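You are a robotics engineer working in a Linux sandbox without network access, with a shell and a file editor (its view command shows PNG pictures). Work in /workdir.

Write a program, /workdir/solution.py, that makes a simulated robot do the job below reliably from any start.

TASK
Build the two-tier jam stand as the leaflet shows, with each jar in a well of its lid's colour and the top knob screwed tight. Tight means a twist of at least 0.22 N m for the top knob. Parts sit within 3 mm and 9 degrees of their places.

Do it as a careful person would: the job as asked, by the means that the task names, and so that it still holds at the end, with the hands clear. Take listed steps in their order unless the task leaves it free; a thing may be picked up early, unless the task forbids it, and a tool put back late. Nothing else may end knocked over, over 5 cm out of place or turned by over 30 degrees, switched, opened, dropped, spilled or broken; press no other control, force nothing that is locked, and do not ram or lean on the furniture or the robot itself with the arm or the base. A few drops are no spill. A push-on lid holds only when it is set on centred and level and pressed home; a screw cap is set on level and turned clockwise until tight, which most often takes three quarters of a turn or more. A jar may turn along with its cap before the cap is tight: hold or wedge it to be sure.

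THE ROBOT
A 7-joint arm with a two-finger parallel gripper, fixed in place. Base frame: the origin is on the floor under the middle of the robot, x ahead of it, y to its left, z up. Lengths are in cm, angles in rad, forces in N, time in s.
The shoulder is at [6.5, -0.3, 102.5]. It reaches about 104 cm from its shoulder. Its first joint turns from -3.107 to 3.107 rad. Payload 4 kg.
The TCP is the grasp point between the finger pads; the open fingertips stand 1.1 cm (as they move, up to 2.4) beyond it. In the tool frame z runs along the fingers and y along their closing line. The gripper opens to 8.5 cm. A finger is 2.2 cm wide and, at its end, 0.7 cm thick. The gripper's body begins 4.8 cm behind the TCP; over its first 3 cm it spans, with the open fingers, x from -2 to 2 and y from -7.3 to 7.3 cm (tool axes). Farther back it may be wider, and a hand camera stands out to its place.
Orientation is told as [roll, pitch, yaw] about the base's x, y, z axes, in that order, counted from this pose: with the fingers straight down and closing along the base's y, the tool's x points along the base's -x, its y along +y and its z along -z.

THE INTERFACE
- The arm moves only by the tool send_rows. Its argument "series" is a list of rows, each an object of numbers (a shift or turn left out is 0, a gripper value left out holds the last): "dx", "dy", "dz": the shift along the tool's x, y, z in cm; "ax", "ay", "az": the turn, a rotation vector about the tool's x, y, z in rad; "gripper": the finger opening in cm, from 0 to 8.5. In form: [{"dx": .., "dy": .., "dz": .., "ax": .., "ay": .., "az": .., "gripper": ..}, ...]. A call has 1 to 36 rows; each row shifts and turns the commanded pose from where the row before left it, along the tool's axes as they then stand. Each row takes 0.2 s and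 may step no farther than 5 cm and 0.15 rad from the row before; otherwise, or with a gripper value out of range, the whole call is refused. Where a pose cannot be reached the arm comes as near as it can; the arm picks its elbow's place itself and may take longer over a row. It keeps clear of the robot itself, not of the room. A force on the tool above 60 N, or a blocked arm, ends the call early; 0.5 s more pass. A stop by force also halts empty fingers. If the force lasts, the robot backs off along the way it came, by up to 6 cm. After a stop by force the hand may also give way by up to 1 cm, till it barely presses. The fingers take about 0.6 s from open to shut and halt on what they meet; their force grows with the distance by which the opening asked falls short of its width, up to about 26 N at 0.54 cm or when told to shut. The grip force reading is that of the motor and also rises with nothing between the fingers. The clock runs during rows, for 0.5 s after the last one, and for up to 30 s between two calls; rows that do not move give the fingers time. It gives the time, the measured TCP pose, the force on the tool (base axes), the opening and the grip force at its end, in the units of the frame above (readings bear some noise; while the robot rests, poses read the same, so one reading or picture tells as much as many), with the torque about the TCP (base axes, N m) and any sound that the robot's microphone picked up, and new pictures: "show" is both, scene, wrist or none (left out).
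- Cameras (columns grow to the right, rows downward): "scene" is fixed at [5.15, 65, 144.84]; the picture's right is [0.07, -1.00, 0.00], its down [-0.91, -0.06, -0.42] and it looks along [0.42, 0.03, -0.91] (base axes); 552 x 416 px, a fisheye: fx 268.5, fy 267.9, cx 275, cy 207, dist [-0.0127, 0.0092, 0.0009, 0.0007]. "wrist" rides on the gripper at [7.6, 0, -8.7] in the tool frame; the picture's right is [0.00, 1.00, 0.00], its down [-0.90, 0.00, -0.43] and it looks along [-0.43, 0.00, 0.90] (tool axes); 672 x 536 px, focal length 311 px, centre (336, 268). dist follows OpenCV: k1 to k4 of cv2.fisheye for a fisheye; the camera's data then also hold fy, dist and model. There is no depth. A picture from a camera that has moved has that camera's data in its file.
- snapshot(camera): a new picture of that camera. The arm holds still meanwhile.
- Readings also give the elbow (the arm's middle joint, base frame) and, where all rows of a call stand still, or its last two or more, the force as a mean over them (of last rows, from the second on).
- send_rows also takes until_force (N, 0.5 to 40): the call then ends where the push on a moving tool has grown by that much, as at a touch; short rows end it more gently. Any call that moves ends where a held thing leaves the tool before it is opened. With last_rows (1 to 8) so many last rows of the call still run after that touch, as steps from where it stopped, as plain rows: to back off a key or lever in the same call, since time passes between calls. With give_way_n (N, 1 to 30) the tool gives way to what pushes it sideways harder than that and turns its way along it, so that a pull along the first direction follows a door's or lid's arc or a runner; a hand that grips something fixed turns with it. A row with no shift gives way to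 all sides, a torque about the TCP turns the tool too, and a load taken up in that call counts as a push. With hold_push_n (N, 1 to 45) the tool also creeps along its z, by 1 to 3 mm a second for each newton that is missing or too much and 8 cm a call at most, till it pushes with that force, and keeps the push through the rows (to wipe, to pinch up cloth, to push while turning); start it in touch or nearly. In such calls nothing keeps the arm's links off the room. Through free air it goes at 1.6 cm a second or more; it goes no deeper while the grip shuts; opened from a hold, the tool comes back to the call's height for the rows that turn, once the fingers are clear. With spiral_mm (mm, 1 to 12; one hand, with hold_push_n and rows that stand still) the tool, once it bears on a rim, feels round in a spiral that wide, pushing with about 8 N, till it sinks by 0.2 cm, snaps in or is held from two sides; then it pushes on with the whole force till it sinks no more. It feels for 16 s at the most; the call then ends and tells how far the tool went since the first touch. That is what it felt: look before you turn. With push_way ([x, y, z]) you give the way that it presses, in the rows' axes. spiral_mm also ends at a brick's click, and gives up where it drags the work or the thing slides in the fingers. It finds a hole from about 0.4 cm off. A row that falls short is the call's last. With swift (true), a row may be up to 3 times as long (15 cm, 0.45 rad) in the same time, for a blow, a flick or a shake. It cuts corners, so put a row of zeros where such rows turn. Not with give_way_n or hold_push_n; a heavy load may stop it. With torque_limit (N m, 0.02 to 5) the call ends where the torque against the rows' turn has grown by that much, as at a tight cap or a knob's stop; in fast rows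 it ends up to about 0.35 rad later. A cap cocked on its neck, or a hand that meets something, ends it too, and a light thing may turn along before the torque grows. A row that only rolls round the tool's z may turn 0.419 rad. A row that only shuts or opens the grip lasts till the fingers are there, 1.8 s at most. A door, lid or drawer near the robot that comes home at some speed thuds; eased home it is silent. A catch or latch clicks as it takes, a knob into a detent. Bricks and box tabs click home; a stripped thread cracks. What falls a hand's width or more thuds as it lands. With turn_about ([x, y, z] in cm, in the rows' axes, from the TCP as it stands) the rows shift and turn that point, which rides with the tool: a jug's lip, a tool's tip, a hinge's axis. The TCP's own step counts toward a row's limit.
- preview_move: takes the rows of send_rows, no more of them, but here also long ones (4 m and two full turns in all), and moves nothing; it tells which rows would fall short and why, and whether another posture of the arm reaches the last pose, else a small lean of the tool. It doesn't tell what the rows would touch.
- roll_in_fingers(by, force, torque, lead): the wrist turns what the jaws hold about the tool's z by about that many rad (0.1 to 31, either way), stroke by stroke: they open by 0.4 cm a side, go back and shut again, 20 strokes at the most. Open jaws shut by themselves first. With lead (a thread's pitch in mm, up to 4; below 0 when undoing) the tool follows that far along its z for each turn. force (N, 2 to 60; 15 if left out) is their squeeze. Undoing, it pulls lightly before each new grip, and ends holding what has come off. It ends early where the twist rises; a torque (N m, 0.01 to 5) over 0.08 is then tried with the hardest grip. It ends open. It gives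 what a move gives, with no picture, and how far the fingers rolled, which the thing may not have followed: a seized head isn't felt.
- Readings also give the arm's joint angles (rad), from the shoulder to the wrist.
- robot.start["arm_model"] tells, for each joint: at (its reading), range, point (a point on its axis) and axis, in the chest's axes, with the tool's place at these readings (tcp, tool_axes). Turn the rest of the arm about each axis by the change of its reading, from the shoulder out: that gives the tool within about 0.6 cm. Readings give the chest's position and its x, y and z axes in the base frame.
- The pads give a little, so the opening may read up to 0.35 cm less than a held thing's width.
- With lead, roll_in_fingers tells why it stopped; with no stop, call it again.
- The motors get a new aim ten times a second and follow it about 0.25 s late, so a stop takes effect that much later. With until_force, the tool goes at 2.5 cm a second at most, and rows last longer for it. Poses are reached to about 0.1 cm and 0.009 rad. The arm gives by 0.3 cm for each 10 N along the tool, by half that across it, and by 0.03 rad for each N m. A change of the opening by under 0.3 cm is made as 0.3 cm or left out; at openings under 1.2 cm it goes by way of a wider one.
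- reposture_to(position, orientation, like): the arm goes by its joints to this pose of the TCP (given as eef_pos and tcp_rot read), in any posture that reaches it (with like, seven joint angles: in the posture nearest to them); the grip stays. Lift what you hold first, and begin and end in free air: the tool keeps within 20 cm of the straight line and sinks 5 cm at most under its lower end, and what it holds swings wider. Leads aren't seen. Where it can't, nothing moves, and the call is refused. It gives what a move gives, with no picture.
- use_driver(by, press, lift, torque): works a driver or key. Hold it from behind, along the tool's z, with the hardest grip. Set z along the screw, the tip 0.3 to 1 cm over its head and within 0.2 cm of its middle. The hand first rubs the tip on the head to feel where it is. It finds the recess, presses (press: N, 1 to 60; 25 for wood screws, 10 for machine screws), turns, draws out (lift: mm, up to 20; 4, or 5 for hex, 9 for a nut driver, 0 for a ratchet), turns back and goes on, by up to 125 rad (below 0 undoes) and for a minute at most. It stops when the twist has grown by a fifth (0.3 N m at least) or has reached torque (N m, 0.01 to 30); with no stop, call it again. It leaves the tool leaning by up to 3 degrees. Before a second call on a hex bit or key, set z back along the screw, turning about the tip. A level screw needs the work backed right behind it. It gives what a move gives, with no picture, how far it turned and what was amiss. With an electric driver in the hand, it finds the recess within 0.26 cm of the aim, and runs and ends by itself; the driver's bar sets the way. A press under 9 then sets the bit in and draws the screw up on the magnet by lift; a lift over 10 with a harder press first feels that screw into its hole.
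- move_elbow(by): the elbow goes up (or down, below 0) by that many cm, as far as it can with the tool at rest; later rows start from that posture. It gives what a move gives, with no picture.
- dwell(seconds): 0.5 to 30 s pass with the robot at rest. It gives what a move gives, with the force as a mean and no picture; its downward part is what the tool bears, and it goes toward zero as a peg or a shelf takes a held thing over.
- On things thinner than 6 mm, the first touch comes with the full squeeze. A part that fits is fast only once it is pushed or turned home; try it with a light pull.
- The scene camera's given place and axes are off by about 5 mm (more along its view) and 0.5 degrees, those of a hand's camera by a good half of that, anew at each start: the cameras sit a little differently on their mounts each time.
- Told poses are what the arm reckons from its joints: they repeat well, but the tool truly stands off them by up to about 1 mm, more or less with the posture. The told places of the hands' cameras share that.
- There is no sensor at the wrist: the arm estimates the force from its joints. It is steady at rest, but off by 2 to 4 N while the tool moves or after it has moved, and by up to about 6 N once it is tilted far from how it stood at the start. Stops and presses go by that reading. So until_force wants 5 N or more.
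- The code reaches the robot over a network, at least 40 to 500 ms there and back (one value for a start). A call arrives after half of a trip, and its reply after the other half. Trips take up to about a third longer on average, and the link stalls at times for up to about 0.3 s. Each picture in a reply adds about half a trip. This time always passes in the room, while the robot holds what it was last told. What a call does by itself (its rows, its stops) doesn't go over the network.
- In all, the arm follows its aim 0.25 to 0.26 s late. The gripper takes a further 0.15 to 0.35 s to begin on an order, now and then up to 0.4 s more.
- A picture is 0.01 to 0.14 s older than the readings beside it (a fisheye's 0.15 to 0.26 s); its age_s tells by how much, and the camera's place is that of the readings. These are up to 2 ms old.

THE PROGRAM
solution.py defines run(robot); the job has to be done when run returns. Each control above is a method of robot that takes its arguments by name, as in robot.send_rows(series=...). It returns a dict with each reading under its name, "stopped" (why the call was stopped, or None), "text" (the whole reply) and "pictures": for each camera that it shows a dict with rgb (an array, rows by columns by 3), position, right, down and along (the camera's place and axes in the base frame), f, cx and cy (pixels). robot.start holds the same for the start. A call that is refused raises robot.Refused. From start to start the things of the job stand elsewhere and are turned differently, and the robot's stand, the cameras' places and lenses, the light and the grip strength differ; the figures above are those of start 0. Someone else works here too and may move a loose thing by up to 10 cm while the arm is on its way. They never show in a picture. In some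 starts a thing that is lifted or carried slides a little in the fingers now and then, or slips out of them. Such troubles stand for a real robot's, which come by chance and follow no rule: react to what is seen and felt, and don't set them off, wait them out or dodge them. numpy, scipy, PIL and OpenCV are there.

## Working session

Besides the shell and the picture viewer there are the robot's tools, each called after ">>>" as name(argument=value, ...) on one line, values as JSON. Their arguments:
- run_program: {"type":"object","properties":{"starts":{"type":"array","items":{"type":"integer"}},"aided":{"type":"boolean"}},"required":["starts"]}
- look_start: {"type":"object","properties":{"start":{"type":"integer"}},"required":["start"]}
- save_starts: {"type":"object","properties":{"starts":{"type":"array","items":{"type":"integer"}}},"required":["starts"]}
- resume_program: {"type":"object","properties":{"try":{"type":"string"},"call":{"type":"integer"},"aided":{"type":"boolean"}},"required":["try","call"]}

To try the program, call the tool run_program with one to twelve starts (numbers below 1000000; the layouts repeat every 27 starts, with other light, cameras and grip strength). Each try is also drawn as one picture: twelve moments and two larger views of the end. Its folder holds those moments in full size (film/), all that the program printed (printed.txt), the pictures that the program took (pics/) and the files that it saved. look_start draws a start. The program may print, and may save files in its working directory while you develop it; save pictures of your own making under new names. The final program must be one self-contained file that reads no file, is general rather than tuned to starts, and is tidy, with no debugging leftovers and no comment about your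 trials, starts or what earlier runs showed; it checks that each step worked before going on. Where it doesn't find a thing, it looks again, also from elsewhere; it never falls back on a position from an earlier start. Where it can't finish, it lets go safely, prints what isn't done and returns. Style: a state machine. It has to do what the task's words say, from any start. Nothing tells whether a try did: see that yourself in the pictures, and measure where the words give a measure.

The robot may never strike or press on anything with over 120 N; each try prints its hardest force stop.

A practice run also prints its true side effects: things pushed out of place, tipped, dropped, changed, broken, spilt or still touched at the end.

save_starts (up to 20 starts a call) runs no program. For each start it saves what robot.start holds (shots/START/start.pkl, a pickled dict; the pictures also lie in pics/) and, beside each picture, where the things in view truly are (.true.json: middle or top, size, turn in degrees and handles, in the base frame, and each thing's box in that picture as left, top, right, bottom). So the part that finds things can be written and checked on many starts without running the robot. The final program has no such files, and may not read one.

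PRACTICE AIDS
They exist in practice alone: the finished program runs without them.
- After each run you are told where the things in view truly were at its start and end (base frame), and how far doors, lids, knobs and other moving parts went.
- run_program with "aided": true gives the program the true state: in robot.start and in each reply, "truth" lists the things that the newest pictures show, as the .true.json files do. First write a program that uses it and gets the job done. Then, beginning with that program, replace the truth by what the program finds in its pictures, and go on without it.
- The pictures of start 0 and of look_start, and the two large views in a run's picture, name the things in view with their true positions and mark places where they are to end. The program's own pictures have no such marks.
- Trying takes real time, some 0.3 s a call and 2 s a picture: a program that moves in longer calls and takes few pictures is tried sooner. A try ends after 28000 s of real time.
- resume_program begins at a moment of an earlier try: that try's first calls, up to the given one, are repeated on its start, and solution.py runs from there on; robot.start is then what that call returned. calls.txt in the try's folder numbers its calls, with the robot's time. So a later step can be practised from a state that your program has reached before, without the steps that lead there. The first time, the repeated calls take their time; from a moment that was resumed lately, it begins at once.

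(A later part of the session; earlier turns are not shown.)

```bash
cd /workdir && cat src/e_planner.py
```

```text
# ---------------------------------------------------------------- the arm's kinematics

def chain(q):
    """For rows of joint angles: the joints' axes and points, the TCP and the tool's axes."""
    frame, point = np.tile(np.eye(3), (len(q), 1, 1)), np.tile(SHOULDER, (len(q), 1))
    axes, points = [], []
    for angle, axis, sign, length in zip(q.T, (2, 1, 2, 1, 2, 1, 2), (1, 1, -1, 1, -1, 1, -1),
                                         (0, 0, UPPER_ARM, 0, FOREARM, 0, WRIST_TO_TCP)):
        axes.append(sign * frame[..., axis])
        points.append(point)
        frame = frame @ spin(axis, sign * angle)
        point = point + length * frame[..., 2]
    return np.stack(axes, 1), np.stack(points, 1), point, frame * [-1, -1, 1]


def wrist_of(poses):
    """Where the wrist is, counted from the shoulder."""
    return poses[..., :3] - WRIST_TO_TCP * axes_at(poses)[..., 2] - SHOULDER


def corner_angle(side, other, opposite):
    """The angle between two sides of a triangle."""
    return np.arccos(np.clip((side ** 2 + other ** 2 - opposite ** 2) / (2 * side * other), -1, 1))


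def slack(poses):
    """How far the wrist is inside the range of reach and bend in which the arm works well."""
    wrist = wrist_of(poses)
    distance, outward = np.linalg.norm(wrist, axis=-1), apart(wrist, (0, 0))
    inner = np.minimum(distance - 27, np.minimum(outward, apart(wrist + SHOULDER, MAST)) - 14)
    droop = corner_angle(FOREARM, distance, UPPER_ARM) - np.arctan2(wrist[..., 2], outward)
    forearm = (spin(2, bearing((0, 0), wrist)) @ spin(1, droop))[..., 0]
    bend = np.arccos(np.clip((forearm * axes_at(poses)[..., 2]).sum(-1), -1, 1))
    return np.minimum(np.minimum(72.4 - distance, inner / 2), 20 * (1.98 - bend))


def posture(pose, swivel, flip):
    """Joint angles for a pose, with the elbow swung sideways by swivel and the wrist flipped or not."""
    wrist = wrist_of(pose)
    distance, toward = np.linalg.norm(wrist), unit(wrist)
    above = unit(UP - toward * toward[2])
    bend = corner_angle(UPPER_ARM, distance, FOREARM)
    upper = np.cos(bend) * toward + np.sin(bend) * rot(swivel * toward) @ above
    facing = bearing((0, 0), wrist)
    q1 = facing + wrap(bearing((0, 0), upper) - facing, np.pi)
    q2 = np.arctan2(upper @ way(q1), upper[2])
    frame = spin(2, q1) @ spin(1, q2)
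    fore = unit((wrist - UPPER_ARM * upper) @ frame)
    q3, q4 = -bearing((0, 0), fore), np.arccos(fore[2])
    rest = (frame @ spin(2, -q3) @ spin(1, q4)).T @ axes_at(pose)
    q5 = wrap(np.pi * flip - bearing((0, 0), rest[:, 2]))
    q6 = np.arccos(np.clip(rest[2, 2], -1, 1)) * (-1 if flip else 1)
    rest = (spin(2, -q5) @ spin(1, q6)).T @ rest
    return np.array([q1, q2, q3, q4, q5, q6, wrap(np.pi - bearing((0, 0), rest[:, 0]))])


def postures(pose):
    return np.array([posture(pose, swivel, flip) for swivel in (0, -0.35, 0.35, -0.7, 0.7) for flip in (0, 1)])


def span(a, b):
    """The length of a move, with turns counted at the hand's size."""
    change = np.asarray(b) - a
    return np.maximum(np.linalg.norm(change[..., :3], axis=-1), 25 * abs(change[..., 3:]).sum(-1))


def spaced(route, step):
    """Poses along a route, at most a step apart."""
    legs = [np.linspace(a, b, int(span(a, b) / step) + 2)[1:] for a, b in zip(route, route[1:]) if span(a, b) > 1e-6]
    return np.vstack([route[:1]] + legs)


def in_reach(pose):
    """This pose, drawn in or pushed out as far as the reach demands."""
    inward = np.append(-way(azimuth(pose)), [0, 0])
    options = pose + np.outer([0, *np.arange(1, 35), *-np.arange(1, 15)], inward)
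    return options[np.argmax(slack(options) > 1.5)]


def perch(pose):
    """A pose in reach that is above this one and above everything on the table."""
    return in_reach(np.maximum(pose, [-np.inf, -np.inf, HIGH, -np.inf, 0]))


# ---------------------------------------------------------------- room to move

SLIDE = 1.8  # room that is left under a load, in case it slides down in the fingers


def cylinder_gaps(points, solids):
    """The distance from each point to the nearest of these upright cylinders."""
    points = points[..., None, :]
    z = points[..., 2]
    return separation(apart(points, solids) - solids[:, 2], np.maximum(solids[:, 3] - z, z - solids[:, 4])).min(-1)


def route_options(start, end, inland=None):
    """Routes that rise, go to a point on the way, change their height, go on and sink; the best first.

    An empty hand keeps high. For a load, inland tells how far points are from the table's
    edge: it keeps low, and most so near the edge.
    """
    vias = np.vstack([np.linspace(start[:3], end[:3], 5)] + [end[:3] + r * circle(10) for r in (7, 14, 22)])
    rises = np.array([0, 1.5, 3, 4.5, 6, 8, 10, 13, 17, 22, 26])
    heights = [np.append(own + rises, other) for own, other in ((start[2], end[2]), (end[2], start[2]))]
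    heights = [np.unique(z[(z >= z[0]) & (z <= max(HIGH, start[2], end[2]))]) for z in heights]
    which, before, after = combinations(range(len(vias)), *heights).T
    which = which.astype(int)
    share = (apart(start, vias) + 0.01) / (apart(start, vias) + apart(vias, end) + 0.02)
    via = np.hstack([vias, start[3:] + np.outer(share, end[3:] - start[3:])])[which]
    routes = np.stack(np.broadcast_arrays(start, start, via, via, end, end), 1)
    routes[:, 1:3, 2], routes[:, 3:5, 2] = before[:, None], after[:, None]
    lengths, levels = span(routes[:, :-1], routes[:, 1:]), (routes[:, :-1, 2] + routes[:, 1:, 2]) / 2
    if inland:
        corners = np.stack(np.broadcast_arrays(start[:3], start[:3], vias, vias, end[:3], end[:3]), 1)
        safety = inland((corners[:, :-1] + corners[:, 1:]).reshape(-1, 3) / 2).reshape(-1, 5)[which]
        tolls = (levels - TABLE) * (0.15 + 0.6 * ramp(safety, 19, 2)) + 10 * ramp(safety, 5, -1)
    else:
        tolls = 0.05 * abs(HIGH - levels)
    routes = routes[np.argsort((lengths * (1 + tolls)).sum(1))]
    return routes[slack(routes).min(1) > min(0, slack(start), slack(end)) - 0.3]


class Space:
    """Obstacles, and the room that they leave to the hand, its load and the arm."""

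    def __init__(self, things, leaflet):
        self.leaflet = leaflet
        self.solids = np.vstack([[*SHOULDER[:2], 6.0, TABLE, 108.0], [*MAST, 4.5, TABLE, 170.0], solids_of(things)])
        beads = []
        for x, y, r, bottom, top in self.solids:
            if top - bottom > 5 * r:
                beads += [(x, y, z, r) for z in np.arange(top - 0.5 * r, bottom, -r)]
            else:
                rim = np.vstack([r * circle(int(7 * r) + 4), 0 * UP]) + (x, y, 0)
                beads += [(px, py, z, 0) for z in np.arange(top, bottom, -2.0) for px, py, _ in rim]
        self.beads = np.array(beads)

    def point_room(self, points, solids):
        room = cylinder_gaps(points, solids)
        return np.minimum(room, self.leaflet.distance(points)) if self.leaflet else room

    def hand_room(self, poses, opening):
        """The hand's distance from the obstacles at each pose, up to 3 cm."""
        shape, poses = poses.shape[:-1], poses.reshape(-1, 5)
        axes, boxes = axes_at(poses), hand_boxes(opening)
        corners = np.vstack([combinations(*ranges) for ranges in boxes])
        corners = poses[:, None, :3] + np.vstack([corners, corners * [1, -1, 1]]) @ axes.transpose(0, 2, 1)
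        near = (apart(poses[:, None], self.solids) - self.solids[:, 2]).min(0) < 18
        near[0] = True
        room = np.minimum(self.point_room(corners, self.solids[near]).min(1), 3.0)
        local = (self.beads[:, :3] - poses[:, None, :3]) @ axes
        local[..., 1] = abs(local[..., 1])
        reach = 3 + self.beads[:, 3:]
        inside = (local > boxes[..., 0].min(0) - reach) & (local < boxes[..., 1].max(0) + reach)
        pose, bead = np.nonzero(inside.all(-1))
        gaps = abs(local[pose, bead][:, None] - boxes.mean(2)) - np.diff(boxes)[..., 0] / 2
        np.minimum.at(room, pose, separation(*gaps.T).min(0) - self.beads[bead, 3])
        return room.reshape(shape)

    def load_room(self, poses, load, shape):
        """The distance from the obstacles of a load (in the tool frame) whose solids lie so about its middle."""
        middle = poses[..., :3] + axes_at(poses) @ load.middle
        room, z = np.full(middle.shape[:-1], 3.0), middle[..., 2:]
        sideways = apart(middle[..., None, :], self.solids) - self.solids[:, 2]
        for r, bottom, top in shape:
            upright = np.maximum(self.solids[:, 3] - z - top, z + bottom - self.solids[:, 4])
            room = np.minimum(room, separation(sideways - r, upright).min(-1))
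            if self.leaflet:
                room = np.minimum(room, self.leaflet.distance(middle + bottom * UP - r * self.leaflet.front))
        return room

    def strain(self, q, path):
        """For each start posture, how hard the arm finds it to follow a path: 0 is easy, above 5 too hard."""
        worst, links = np.zeros(len(q)), []
        for pose, turn in zip(path, axes_at(path)):
            axes, points, tcp, tool = chain(q)
            jacobian = np.concatenate([np.cross(axes, tcp[:, None] - points) / 100, axes], 2)
            error = np.hstack([(pose[:3] - tcp) / 100, np.cross(tool, turn, axisa=1, axisb=0).sum(1) / 2])
            normal = jacobian.transpose(0, 2, 1) @ jacobian + 1e-5 * np.eye(6)
            step = (jacobian @ np.linalg.solve(normal, error[..., None]))[..., 0]
            q = q + step
            worst = np.maximum(worst, 6 * ramp(abs(step).max(1), 0.07, 0.3) * bool(links))
            worst = np.maximum(worst, 6 * ramp((JOINT_LIMITS - abs(q)).min(1), 0.3, 0.02))
            links.append(np.linspace(points[:, 3], points[:, 5], 6, axis=1))
            links.append(np.linspace(points[:, 3], points[:, 1], 6, axis=1))
        links = np.concatenate(links, 1)
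        room = self.point_room(links, self.solids[1:]).min(1) - 4.6
        return np.maximum(worst, 6 * np.maximum(ramp(room, 3.5, 1.0), ramp(links[..., 2].min(1), 88, 82)))

    def route(self, start, end, opening, load=None, inland=None):
        """The best free route from one pose to another, or None."""
        ends = np.array([start, end])
        tests = [(lambda poses: self.hand_room(poses, opening))]
        if load:
            carried = load.out_of(start[:3], axes_at(start))
            shape = carried.solids()[:, 2:] - carried.middle[2] * np.array([0, 1, 1])
            if abs(end[4] - start[4]) > 0.3:
                shape = np.hypot(load.radius, load.height / 2) * np.array([[1, -1, 1]])
            shape[:, 1] -= SLIDE * (load.kind != FOOT)
            tests.insert(0, lambda poses: self.load_room(poses, load, shape))
        needs = [np.minimum(room(ends), 0) * [1, 0] + 0.8 * np.maximum(room(ends), 0) - 0.1 for room in tests]

        def is_free(leg):
            path = spaced(leg, 1.5)
            away = 0.2 * apart(path[:, None], ends)
            return slack(path).min() > min(0, *slack(ends)) - 0.3 and all(
                (room(path) >= np.minimum((need + away).min(1), 1.3)).all() for room, need in zip(tests, needs))

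        routes = route_options(start, end, load and (lambda points: inland(points) + load.radius))
        legs = np.stack([routes[:, :-1], routes[:, 1:]], 2)
        _, first, names = np.unique(legs.reshape(-1, 10).round(3), axis=0, return_index=True, return_inverse=True)
        legs, names = legs.reshape(-1, 2, 5)[first], names.reshape(len(routes), -1)
        free = np.full(len(legs), np.nan)
        for _ in range(400):
            left = np.flatnonzero((free[names] != 0).all(1))
            if not len(left):
                break
            untested = [name for name in names[left[0], [0, 4, 3, 1, 2]] if np.isnan(free[name])]
            if not untested:
                return routes[left[0]]
            free[untested[0]] = is_free(legs[untested[0]])
        return None

    def stance_cost(self, poses, starts, opening):
        """How awkward it is to come down on each of these poses from its start; infinite where it cannot be done."""
        columns = np.linspace(poses, starts, int(span(poses, starts).max(initial=0) / 2.5) + 2, axis=1)
        reach, cost = slack(columns).min(1), np.full(len(poses), np.inf)
        within = (reach > 0) & (abs(poses[:, 4] - np.mean(TURNING_TILTS)) < np.pi / 4 + 0.12)
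        if within.any():
            room = self.hand_room(columns[within], opening).min(1)
            cost[within] = np.where(room > 0.2, 4 * ramp(room, 1.4, 0.2) ** 2, np.inf)
        return cost + 2 * ramp(reach, 4, 0) ** 2 + 0.4 * wrap(poses[:, 3] - azimuth(poses)) ** 2


# ---------------------------------------------------------------- planning a transfer

# For each kind: its width between the pads, and the height on it of the fingers' lowest corner.
GRIP = {RED: (4.15, 1.4), ORANGE: (4.15, 1.4), PURPLE: (4.15, 1.4), FOOT: (1.0, 6.5),
        LARGE: (2.5, 1.1), SMALL: (2.5, 1.5), BLACK: (2.45, 0.35), BRASS: (2.45, 2.6), GREEN: (2.45, 1.5),
        WASHER: (3.2, 0.15), KNOB: (3.2, 1.3)}
TILTS = (-0.15, 0.0, 0.15, 0.3, 0.45, 0.6, 0.75, 0.93, 1.05)
TURNING_TILTS = (TILTS[-1] - np.pi / 2, TILTS[-1])  # between these, a fallen part gets a quarter turn
TAKING_PLAY, LEAVING_PLAY = 1.6, 0.9  # by how much the fingers are wider than the part

Plan = namedtuple("Plan", "grip joints")


class Job:
    """Bringing a part to a place, which is given on a part of the stand or, with no base, on the table.

    A part is held across its axis, unless it lies and is to be taken endwise. Where it is
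    cramped, the hand comes along its fingers instead of straight down, and may take it askew.
    """

    def __init__(self, thing, place, base=None, endwise=False, cramped=False):
        self.thing, self.place, self.base, self.endwise, self.cramped = thing, place, base, endwise, cramped
        self.kind = thing.kind
        self.width = thing.height if endwise else GRIP[self.kind][0]
        self.on_post = base is not None and base.kind == FOOT
        self.turning = abs(thing.lean - place.lean) > 0.7
        self.lift = 3.5 if self.turning or (thing.aloft and self.kind in TIERS) else 1.0
        self.hover = max(7.0, thing.height + 2.0) - GRIP[self.kind][1]  # from here above, the grip is approached

    def goal(self):
        return self.place.out_of(self.base.origin, self.base.axes) if self.base else self.place.copy()

    def above(self, grips, height):
        """The poses at this height on the way to these grips."""
        back = way(grips[..., 3]) * np.tan(grips[..., 4:]) * height * self.cramped
        return raised(grips, height) - back @ np.eye(3, 5)

    def rise(self):
        """From how far above its goal the part is lowered."""
        if self.on_post:
            return TABLE + SIZE[FOOT][1] + 0.8 - seat(self.kind)
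        return max(self.lift, 1.7 * (self.kind != FOOT))

    def stopover(self, place):
        """The pose near a place at which the carrying ends, and from which load and goal are looked at."""
        above = raised(place, self.rise())
        if not self.on_post:
< truncated lines 285-313 >
...)]

    def tilts(self):
        """The hand's tilts that suit: the post has to pass the hand, and the knob is turned from above."""
        if self.kind == FOOT:
            return TILTS[-2:]
        if self.kind == KNOB and self.on_post:
            return (0.0,)
        return TURNING_TILTS if self.turning else TILTS

    def grips(self, headings, tilts):
        """The hand's poses for holding the part at each of these headings and tilts."""
        thing, low = self.thing, GRIP[self.kind][1]
        anchor = thing.point((low + 1.8 * thing.lean * (self.kind in TIERS)) * UP)
        if not thing.upright:
            waist = thing.middle if self.endwise else thing.point((low + 1.3) * UP)
            anchor = at_height(waist, max(waist[2] - 1.15, TABLE + 0.15))
        if thing.aloft and thing.radius < 5:  # it may lie in a well
            anchor[2] = max(anchor[2], thing.level + min(0.85, thing.height / 2))
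        heading, tilt = combinations(headings, tilts).T
        side = np.where(tilt < 0, PAD, -PAD)[:, None]
        corner = anchor + way(heading) * side * (1 - abs(tilt[:, None]) / 0.8)
        axes = attitude(heading, tilt)
        return np.column_stack([corner - axes[..., 0] * side - axes[..., 2] * fingertip(self.width), heading, tilt])


def between_pads(load):
    """A load (in the tool frame) as the pads set it: midway between them, and square to them."""
    axis, middle = load.axes[:, 2], load.middle
    square = unit(axis * ([0, 1, 0] if abs(axis[1]) > 0.7 else [1, 0, 1]))
    return Thing(load.kind, middle * [1, 0, 1] - load.height / 2 * square, rot(np.cross(axis, square)) @ load.axes)


def placings(load, goal, headings):
    """The hand's poses that bring a load (in the tool frame) to a goal, at these headings."""
    k = 2 if abs(load.axes[1, 2]) < 0.7 else 0  # an axis of the load that swings with the tilt
    held, wanted = load.axes[:, k], goal.axes[:, k] @ attitude(headings, 0.0)
    tilt = wrap(np.arctan2(held[0], -held[2]) - np.arctan2(wanted[:, 0], -wanted[:, 2]))
    return np.column_stack([goal.origin - attitude(headings, tilt) @ load.origin, headings, tilt])


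class Planner:
    """Chooses grips, places and routes for the world as it is now known."""

    def __init__(self, world, without=None, things=None):
        self.world = world
        self.space = Space([t for t in things or world.obstacles() if t is not without], world.leaflet)

    def route(self, start, end, opening, load=None):
        return self.space.route(start, end, opening, load, self.world.inland)

    def best_posture(self, path):
        """The posture in which to begin a path, and its cost."""
        joints = postures(path[0])
        strain = self.space.strain(joints, path)
        cost = np.where(strain < 5, strain, 50) + 0.15 * abs(joints[:, [2, 4]]).sum(1)
        return joints[np.argmin(cost)], cost.min()

    def easy_route(self, start, end, opening, joints):
        """A short route for the empty hand that the arm can follow from this posture, or None."""
        route = self.route(start, end, opening) if span(start, end) < 45 else None
        return route if route is not None and self.space.strain(joints[None], spaced(route, 1.5))[0] < 4 else None

    def vantage(self, point, turn, distance, height, tilt):
        """A pose for looking at a point, as asked or else one that is easier to reach; None if there is none."""
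        for steep, share in combinations((1, 0.5), (1, 0.6, 0.3, 0)):
            heading = azimuth(point) + share * turn
            pose = in_reach(np.array([*at_height(point - distance * way(heading), height), heading, steep * tilt]))
            if slack(pose) > 0 and self.space.hand_room(pose[None], OPEN)[0] > 1.5:
                route = self.route(perch(pose), pose, OPEN)
                if route is not None and self.best_posture(spaced(route, 1.5))[1] < 4:
                    return pose
        return self.vantage(point, turn, distance, height + 7, tilt) if height < HIGH else None

    def stances(self, poses, starts, opening):
        """The possible ones of these poses with their costs; one that has failed before costs more."""
        cost = self.space.stance_cost(poses, starts, opening)
        cost += sum(3 * ramp(span(failed, poses), 10, 0) for failed in self.world.failed)
        return poses[cost < np.inf], cost[cost < np.inf]

    def grip_options(self, job):
        """The possible grips for a job, with their costs."""
        poses = job.grips(job.headings(job.thing), job.tilts())
        poses, cost = self.stances(poses, job.above(poses, job.hover), job.width + TAKING_PLAY)
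        along = (axes_at(poses)[..., 1] @ job.thing.axes[:, 2]) ** 2  # 0 or 1, unless the grip is askew
        return poses, cost + (poses[:, 4] - 0.3) ** 2 + 12 * along * (1 - along)

    def reaches(self, thing):
        """Whether the arm gets at a thing with ease."""
        job = Job(thing, thing)
        poses, costs = self.grip_options(job)
        for i in np.argsort(costs)[:4]:
            approach = self.route(perch(poses[i]), raised(poses[i], job.hover), OPEN)
            if approach is not None:
                path = spaced(np.vstack([approach, poses[i]]), 1.5)
                if costs[i] + self.best_posture(path)[1] < 4.2:
                    return True
        return False

    def place_options(self, job, load):
        """The possible poses for setting a load down, with their costs."""
        goal = job.goal()
        poses = placings(load, goal, job.headings(goal))
        return self.stances(poses, raised(poses, job.retreat()), job.width + LEAVING_PLAY)

    def carry_path(self, job, load, start, place):
        """The route from start to the stopover for a place and the path of the whole delivery, or None."""
        end = job.stopover(place)
        route = self.route(start, end, job.width, load) if slack(end) > 0 else None
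        ceiling = max(start[2], end[2]) + 0.5 if job.kind == FOOT else np.inf  # the foot is too heavy to lift high
        if route is None or route[:, 2].max() > ceiling:
            return None
        return route, spaced(np.vstack([route, raised(place, job.rise()), place]), 1.5)

    def transfer(self, job):
        """The best grip for a job and the posture in which to begin it, or None."""
        options, places = [], {}
        for grip, cost in zip(*self.grip_options(job)):
            load = between_pads(job.thing.into(grip[:3], axes_at(grip)))
            hold = (grip[4], *load.axes[:, 2].round(1))
            if hold not in places:
                places[hold] = self.place_options(job, load)
            poses, costs = places[hold]
            costs = cost + costs + 0.3 * (grip[3] - azimuth(grip) - poses[:, 3] + azimuth(poses)) ** 2
            options += [(total, grip, place, load) for total, place in zip(costs, poses)]
        best, plan = np.inf, None
        for cost, grip, place, load in sorted(options, key=lambda option: option[0])[:30]:
            if cost + 0.7 > best:
                break
            approach = self.route(perch(grip), job.above(grip, job.hover), OPEN)
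            delivery = self.carry_path(job, load, job.above(grip, job.lift), place)
            if approach is not None and delivery:
                joints, strain = self.best_posture(np.vstack([spaced(np.vstack([approach, grip]), 1.5), delivery[1]]))
                if strain < 50 and cost + strain < best:
                    best, plan = cost + strain, Plan(grip, joints)
        return plan

    def delivery(self, job, load, start, joints):
        """The best route for a held load from where it is to the stopover at its goal, or None."""
        poses, costs = self.place_options(job, load)
        costs = costs + 0.3 * (poses[:, 3] - azimuth(poses) - start[3] + azimuth(start)) ** 2
        best, chosen = np.inf, None
        for i in np.argsort(costs)[:12]:
            if costs[i] + 0.5 > best:
                break
            found = self.carry_path(job, load, start, poses[i])
            total = costs[i] + 2 * self.space.strain(joints[None], found[1])[0] if found else np.inf
            if total < best:
                best, chosen = total, found[0]
        return chosen


# ---------------------------------------------------------------- choosing the next job

def all_goals(origin, axes):
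    """Each part where it is to end, in the leaflet's order, for a foot with this pose."""
    goals = [Thing(FOOT, origin, axes)]
    for kind in STACK:
        part = Thing(kind, at_height(origin, seat(kind)), axes)
        goals += [part] + [Thing(jar, part.point(middle + PLATE * UP)) for middle, jar in wells(kind)]
    return goals


def open_places(world):
    """The places of the leaflet's first step that is not done, and the part on which they are given."""
    for kind in STACK:
        part = world.on_stand(kind)
        if not part:
            return [Thing(kind, (seat(kind) - TABLE) * UP)], world.stand[0]
        empty = [Thing(jar, middle + PLATE * UP) for middle, jar in wells(kind)
                 if all(apart(t.origin, part.point(middle)) > 1 for t in world.riders(part))]
        if empty:
            return empty, part
    return [], None


def building_site(world):
    """Where to build: at the foot if the arm can work there, else at the handiest place near it."""
    foot, steps = world.stand[0], np.arange(-24, 24.1, 1.5)

    def suits(places, play):
        behind = world.leaflet.distance(places) if world.leaflet else np.inf
        return (abs(radius(places) - 54) < 8 + play) & (behind > 16.5 - play)

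    places = foot.origin + combinations(steps, steps, [0])
    places = places[suits(places, 0) & (world.margin(places) > foot.radius)]
    if world.on_stand(LARGE) or suits(foot.origin, 3) or world.handled[foot] > 2 or not len(places):
        return foot.origin
    cost = apart(places, foot.origin)
    for thing in world.loose():
        cost += (2 + 3 * thing.radius) * hinders(thing, thing.origin, foot, places)
    return places[np.argmin(cost)]


def hinders(thing, spot, foot, site):
    """Whether a part at a spot is in the way of the foot going to its site, or of the large tier there."""
    path = np.linspace(foot.origin, site, 8, axis=-2)
    passed = apart(np.asarray(spot)[..., None, :], path).min(-1) < foot.radius + thing.radius + 1.5
    covered = apart(spot, site) < SIZE[LARGE][0] + thing.radius + 1.3
    return (passed & (apart(site, foot.origin) > 0.5)) | (covered & (thing.kind not in (BLACK, LARGE)))


def later_planner(world, site, kind):
    """A planner that sees only the stand, as it will be when a part of this kind is needed."""
    goals = all_goals(site, world.stand[0].axes)
    last = max(i for i, goal in enumerate(goals) if goal.kind == kind)
    return Planner(world, things=goals[:last + (kind in JARS)])


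def in_the_way(world, site):
    """The loose parts that the stand would cover or cut off, the nearest first."""
    near = sorted((t for t in world.loose() if apart(t.origin, site) < 40), key=lambda t: apart(t.origin, site))
    return (t for t in near if hinders(t, t.origin, world.stand[0], site)
            or not later_planner(world, site, t.kind).reaches(t))


def free_spots(world, thing, site):
    """Free and handy spots of the table for a part, the best first."""
    steps = np.arange(-90, 90, 2.0)
    spots = combinations(SHOULDER[0] + steps, steps, [TABLE])
    beside = apart(spots, site) - SIZE[LARGE][0] - thing.radius
    fit = (abs(radius(spots) - 55) < 20) & (beside > 3.5) & ~hinders(thing, spots, world.stand[0], site)
    spots, beside = spots[fit], beside[fit]
    others = Space([t for t in world.obstacles() if t is not thing or thing.aloft], world.leaflet)
    room = others.point_room(spots + 0.5 * UP, others.solids) - thing.radius
    cost = 0.04 * apart(spots, thing.origin) + 4 * ramp(room, 6, 1.5) ** 2 + ((radius(spots) - 55) / 9) ** 2
    inside = world.margin(spots) - min(thing.radius, 7)
    cost += 1.5 * ramp(beside, 9, 3) + 2 * ramp(inside, 8, 0)
    cost[(room < 1.5) | (inside < 0) | (apart(spots, thing.origin) < 4 * thing.upright)] = np.inf
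    later = later_planner(world, site, thing.kind)
    for _ in range(12):
        spot = spots[np.argmin(cost)]
        if cost.min() < np.inf and later.reaches(resting(thing.kind, spot, 0.0, thing.yaw)):
            yield spot
        cost[apart(spots, spot) < 5] = np.inf


def asides(world, thing, site):
    """Jobs that stand a part on a free spot or else lay a fallen one there so that it can be stood up."""
    if world.handled[thing] > 4:
        return
    spots, planner = list(islice(free_spots(world, thing, site), 4)), Planner(world, thing)
    for cramped in (False, True):
        yield from (Job(thing, resting(thing.kind, spot), cramped=cramped) for spot in spots)
        holds = [endwise for endwise in sorted({False, thing.lying})
                 if len(planner.grip_options(Job(thing, thing, None, endwise, cramped))[0])]
        for spot in spots if holds and not thing.upright else ():
            for turn in (2.3, -2.3, 1.5, -1.5):
                laid = resting(thing.kind, spot, np.pi / 2, azimuth(spot) + turn)
                if planner.transfer(Job(laid, resting(thing.kind, spot))):
                    yield from (Job(thing, laid, None, endwise, cramped) for endwise in holds)


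def refuges(world, source):
    """Places for a held part that cannot go to its goal: where it was taken, and then free spots."""
    yield source
    for spot in free_spots(world, source, world.stand[0].origin):
        yield Thing(source.kind, source.origin + spot - at_height(source.middle, source.level), source.axes)


def possible_jobs(world):
    """The jobs that would bring the work on, the most fitting first."""
    foot, site = world.stand[0], building_site(world)
    for thing in world.loose():
        if thing.aloft or not thing.upright:
            yield from asides(world, thing, site)
    if not world.on_stand(LARGE):
        for thing in in_the_way(world, site):
            yield from asides(world, thing, site)
    if apart(site, foot.origin) > 0.5:
        yield Job(foot, Thing(FOOT, site))
    places, base = open_places(world)
    jobs = [Job(thing, place, base) for place in places for thing in world.loose(place.kind)]
    jobs.sort(key=lambda job: 0.1 * apart(job.thing.origin, site) - radius(job.goal().origin))
    yield from [job for job in jobs if job.thing.upright][:8]
    for thing in dict.fromkeys(job.thing for job in jobs if job.thing.score > SURE):
        for near in sorted(world.loose(), key=lambda t: apart(t.origin, thing.origin) - t.radius)[:3]:
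            if apart(near.middle, thing.middle) < near.radius + thing.radius + 9:
                yield from asides(world, near, site)


def next_job(world):
    """The first possible job for which there is a plan, and that plan."""
    for job in possible_jobs(world):
        plan = Planner(world, job.thing).transfer(job)
        if plan:
            return job, plan
    return None, None
```

```bash
cd /workdir && cat dev/mont.py; cat dev/ends.py; python - <<'E'
import cv2,numpy as np
ids=[452,455,460,473,475,480,495,497,503,508,510,512,516,518,526,533,547,552,567,577]
ims=[]
for i in ids:
    im=cv2.imread(f'runs/035_start39/pics/{i:03d}_wrist.png')
    im=cv2.resize(im,(400,320),interpolation=cv2.INTER_AREA)
    cv2.putText(im,str(i),(5,20),0,0.7,(0,255,255),2)
    ims.append(im)
cv2.imwrite('pics/m39a.png',np.vstack([np.hstack(ims[r*5:r*5+5]) for r in range(4)]))
E
```

```text
import pickle,cv2,numpy as np,sys,json
sys.path.insert(0,'dev'); from base import *
rows=[]
for s in (0,15):
    S=pickle.load(open(f'runs/010_start{s}/shots.pkl','rb')); row=[]; T=json.load(open(f'shots/{s}/pics/000_scene.true.json'))['things']
    tt=[t for t in T if 'tier' in t['name']]+[t for t in T if 'jar' in t['name']][:9:4]
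    for t in tt[:4]:
        X=[x for x in S if x['tag']==t['name']]; x=min(X,key=lambda x:np.linalg.norm(np.array(x['eef_pos'])-t['centre']))
        p=x['pictures']['wrist']; u,v=proj(p,np.array(t['centre']))[0]; k=2 if 'tier' in t['name'] else 4
        row.append(cv2.resize(cv2.getRectSubPix(p['rgb'][:,:,::-1].copy(),(480//k,440//k),(u,v-(20 if k==2 else 0))),None,fx=k,fy=k,interpolation=cv2.INTER_CUBIC))
    rows.append(np.hstack(row))
cv2.imwrite('pics/a.png',np.vstack(rows))
import cv2,sys,glob,numpy as np
F=sorted(glob.glob(f'/workdir/runs/{sys.argv[1]}_*/film.png')); ims=[]
for f in F:
    im=cv2.imread(f)[680:920,740:1210]; im=cv2.resize(im,None,fx=1.4,fy=1.4,interpolation=cv2.INTER_CUBIC)
    cv2.putText(im,f.split('start')[1].split('/')[0],(5,22),0,.8,(255,255,255),2); ims.append(im)
while len(ims)%3: ims.append(0*ims[0])
cv2.imwrite(f'/workdir/pics/ends_{sys.argv[1]}.png',np.vstack([np.hstack(ims[i:i+3]) for i in range(0,len(ims),3)]))
```

View /workdir/pics/m39a.png

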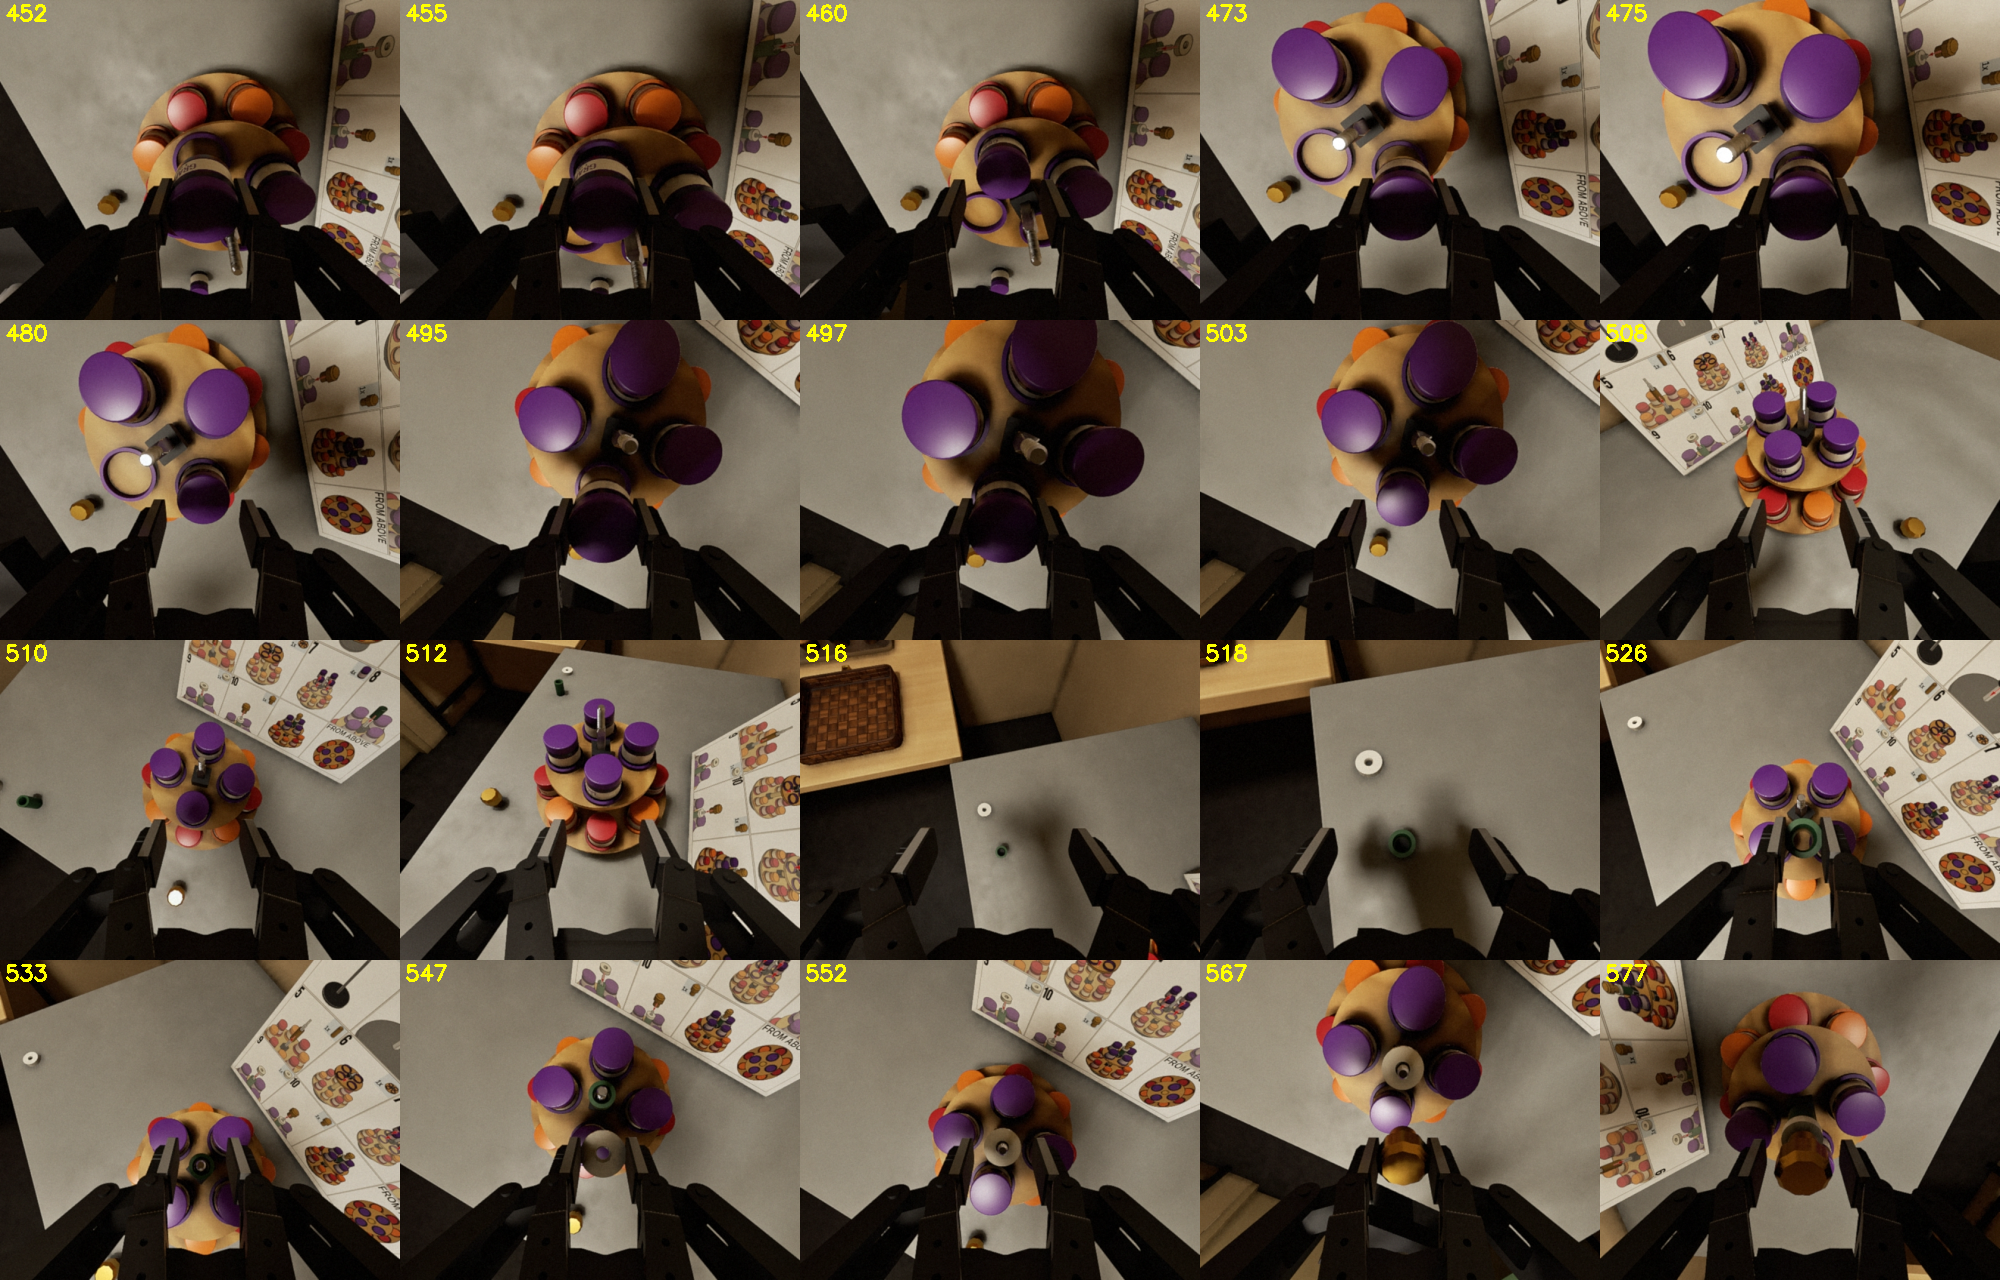

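```bash
cd /workdir && python - <<'E'
import cv2,numpy as np
ids=[583,588,593,599,604,609,615,620,625,631,635,639,641,643,647,649,651,653,656,658]
ims=[]
for i in ids:
    im=cv2.imread(f'runs/035_start39/pics/{i:03d}_wrist.png')
    im=cv2.resize(im,(400,320),interpolation=cv2.INTER_AREA)
    cv2.putText(im,str(i),(5,20),0,0.7,(0,255,255),2)
    ims.append(im)
cv2.imwrite('pics/m39b.png',np.vstack([np.hstack(ims[r*5:r*5+5]) for r in range(4)]))
E
sed -n 510,612p runs/035_start39/calls.txt | awk '{printf "%s %s %s | ", $1,$2,substr($4,1,4)} END{print ""}'
```

```text
510 1281.7 send | 511 1284.2 send | 512 1285.3 send | 513 1288.0 send | 514 1291.1 send | 515 1293.3 send | 516 1294.7 send | 517 1302.6 send | 518 1303.6 send | 519 1314.5 roll | 520 1315.5 send | 521 1317.1 send | 522 1325.0 send | 523 1328.6 send | 524 1339.1 roll | 525 1340.1 send | 526 1341.7 send | 527 1349.6 send | 528 1353.2 send | 529 1364.0 roll | 530 1365.0 send | 531 1366.6 send | 532 1374.6 send | 533 1378.1 send | 534 1389.0 roll | 535 1389.9 send | 536 1391.5 send | 537 1399.4 send | 538 1403.1 send | 539 1413.6 roll | 540 1414.6 send | 541 1416.2 send | 542 1424.2 send | 543 1427.8 send | 544 1438.3 roll | 545 1439.4 send | 546 1440.9 send | 547 1448.9 send | 548 1452.4 send | 549 1463.3 roll | 550 1464.3 send | 551 1466.0 send | 552 1474.0 send | 553 1477.5 send | 554 1488.1 roll | 555 1489.1 send | 556 1490.7 send | 557 1498.7 send | 558 1502.3 send | 559 1512.8 roll | 560 1513.7 send | 561 1515.3 send | 562 1523.2 send | 563 1526.8 send | 564 1537.3 roll | 565 1538.3 send | 566 1539.9 send | 567 1547.9 send | 568 1551.5 send | 569 1564.2 roll | 570 1565.2 send | 571 1566.8 send | 572 1568.2 send | 573 1580.7 roll | 574 1581.7 send | 575 1584.3 send | 576 1595.5 repo | 577 1597.5 send | 578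 1598.5 send | 579 1605.6 send | 580 1606.5 send | 581 1613.6 send | 582 1614.6 send | 583 1616.5 send | 584 1625.5 repo | 585 1627.1 send | 586 1628.1 send | 587 1632.5 send | 588 1633.4 send | 589 1638.7 send | 590 1639.6 send | 591 1644.8 send | 592 1645.8 send | 593 1651.4 send | 594 1652.4 send | 595 1657.4 send | 596 1658.4 send | 597 1664.5 send | 598 1665.5 send | 599 1671.1 send | 600 1672.1 send | 601 1675.3 send | 602 1683.8 repo | 603 1685.3 send | 604 1686.4 send | 605 1689.3 send | 606 1700.9 repo | 607 1702.4 send | 608 1703.4 send | 609 1709.9 send | 610 1710.8 send | 611 1712.8 send | 612 1717.7 repo | 
```

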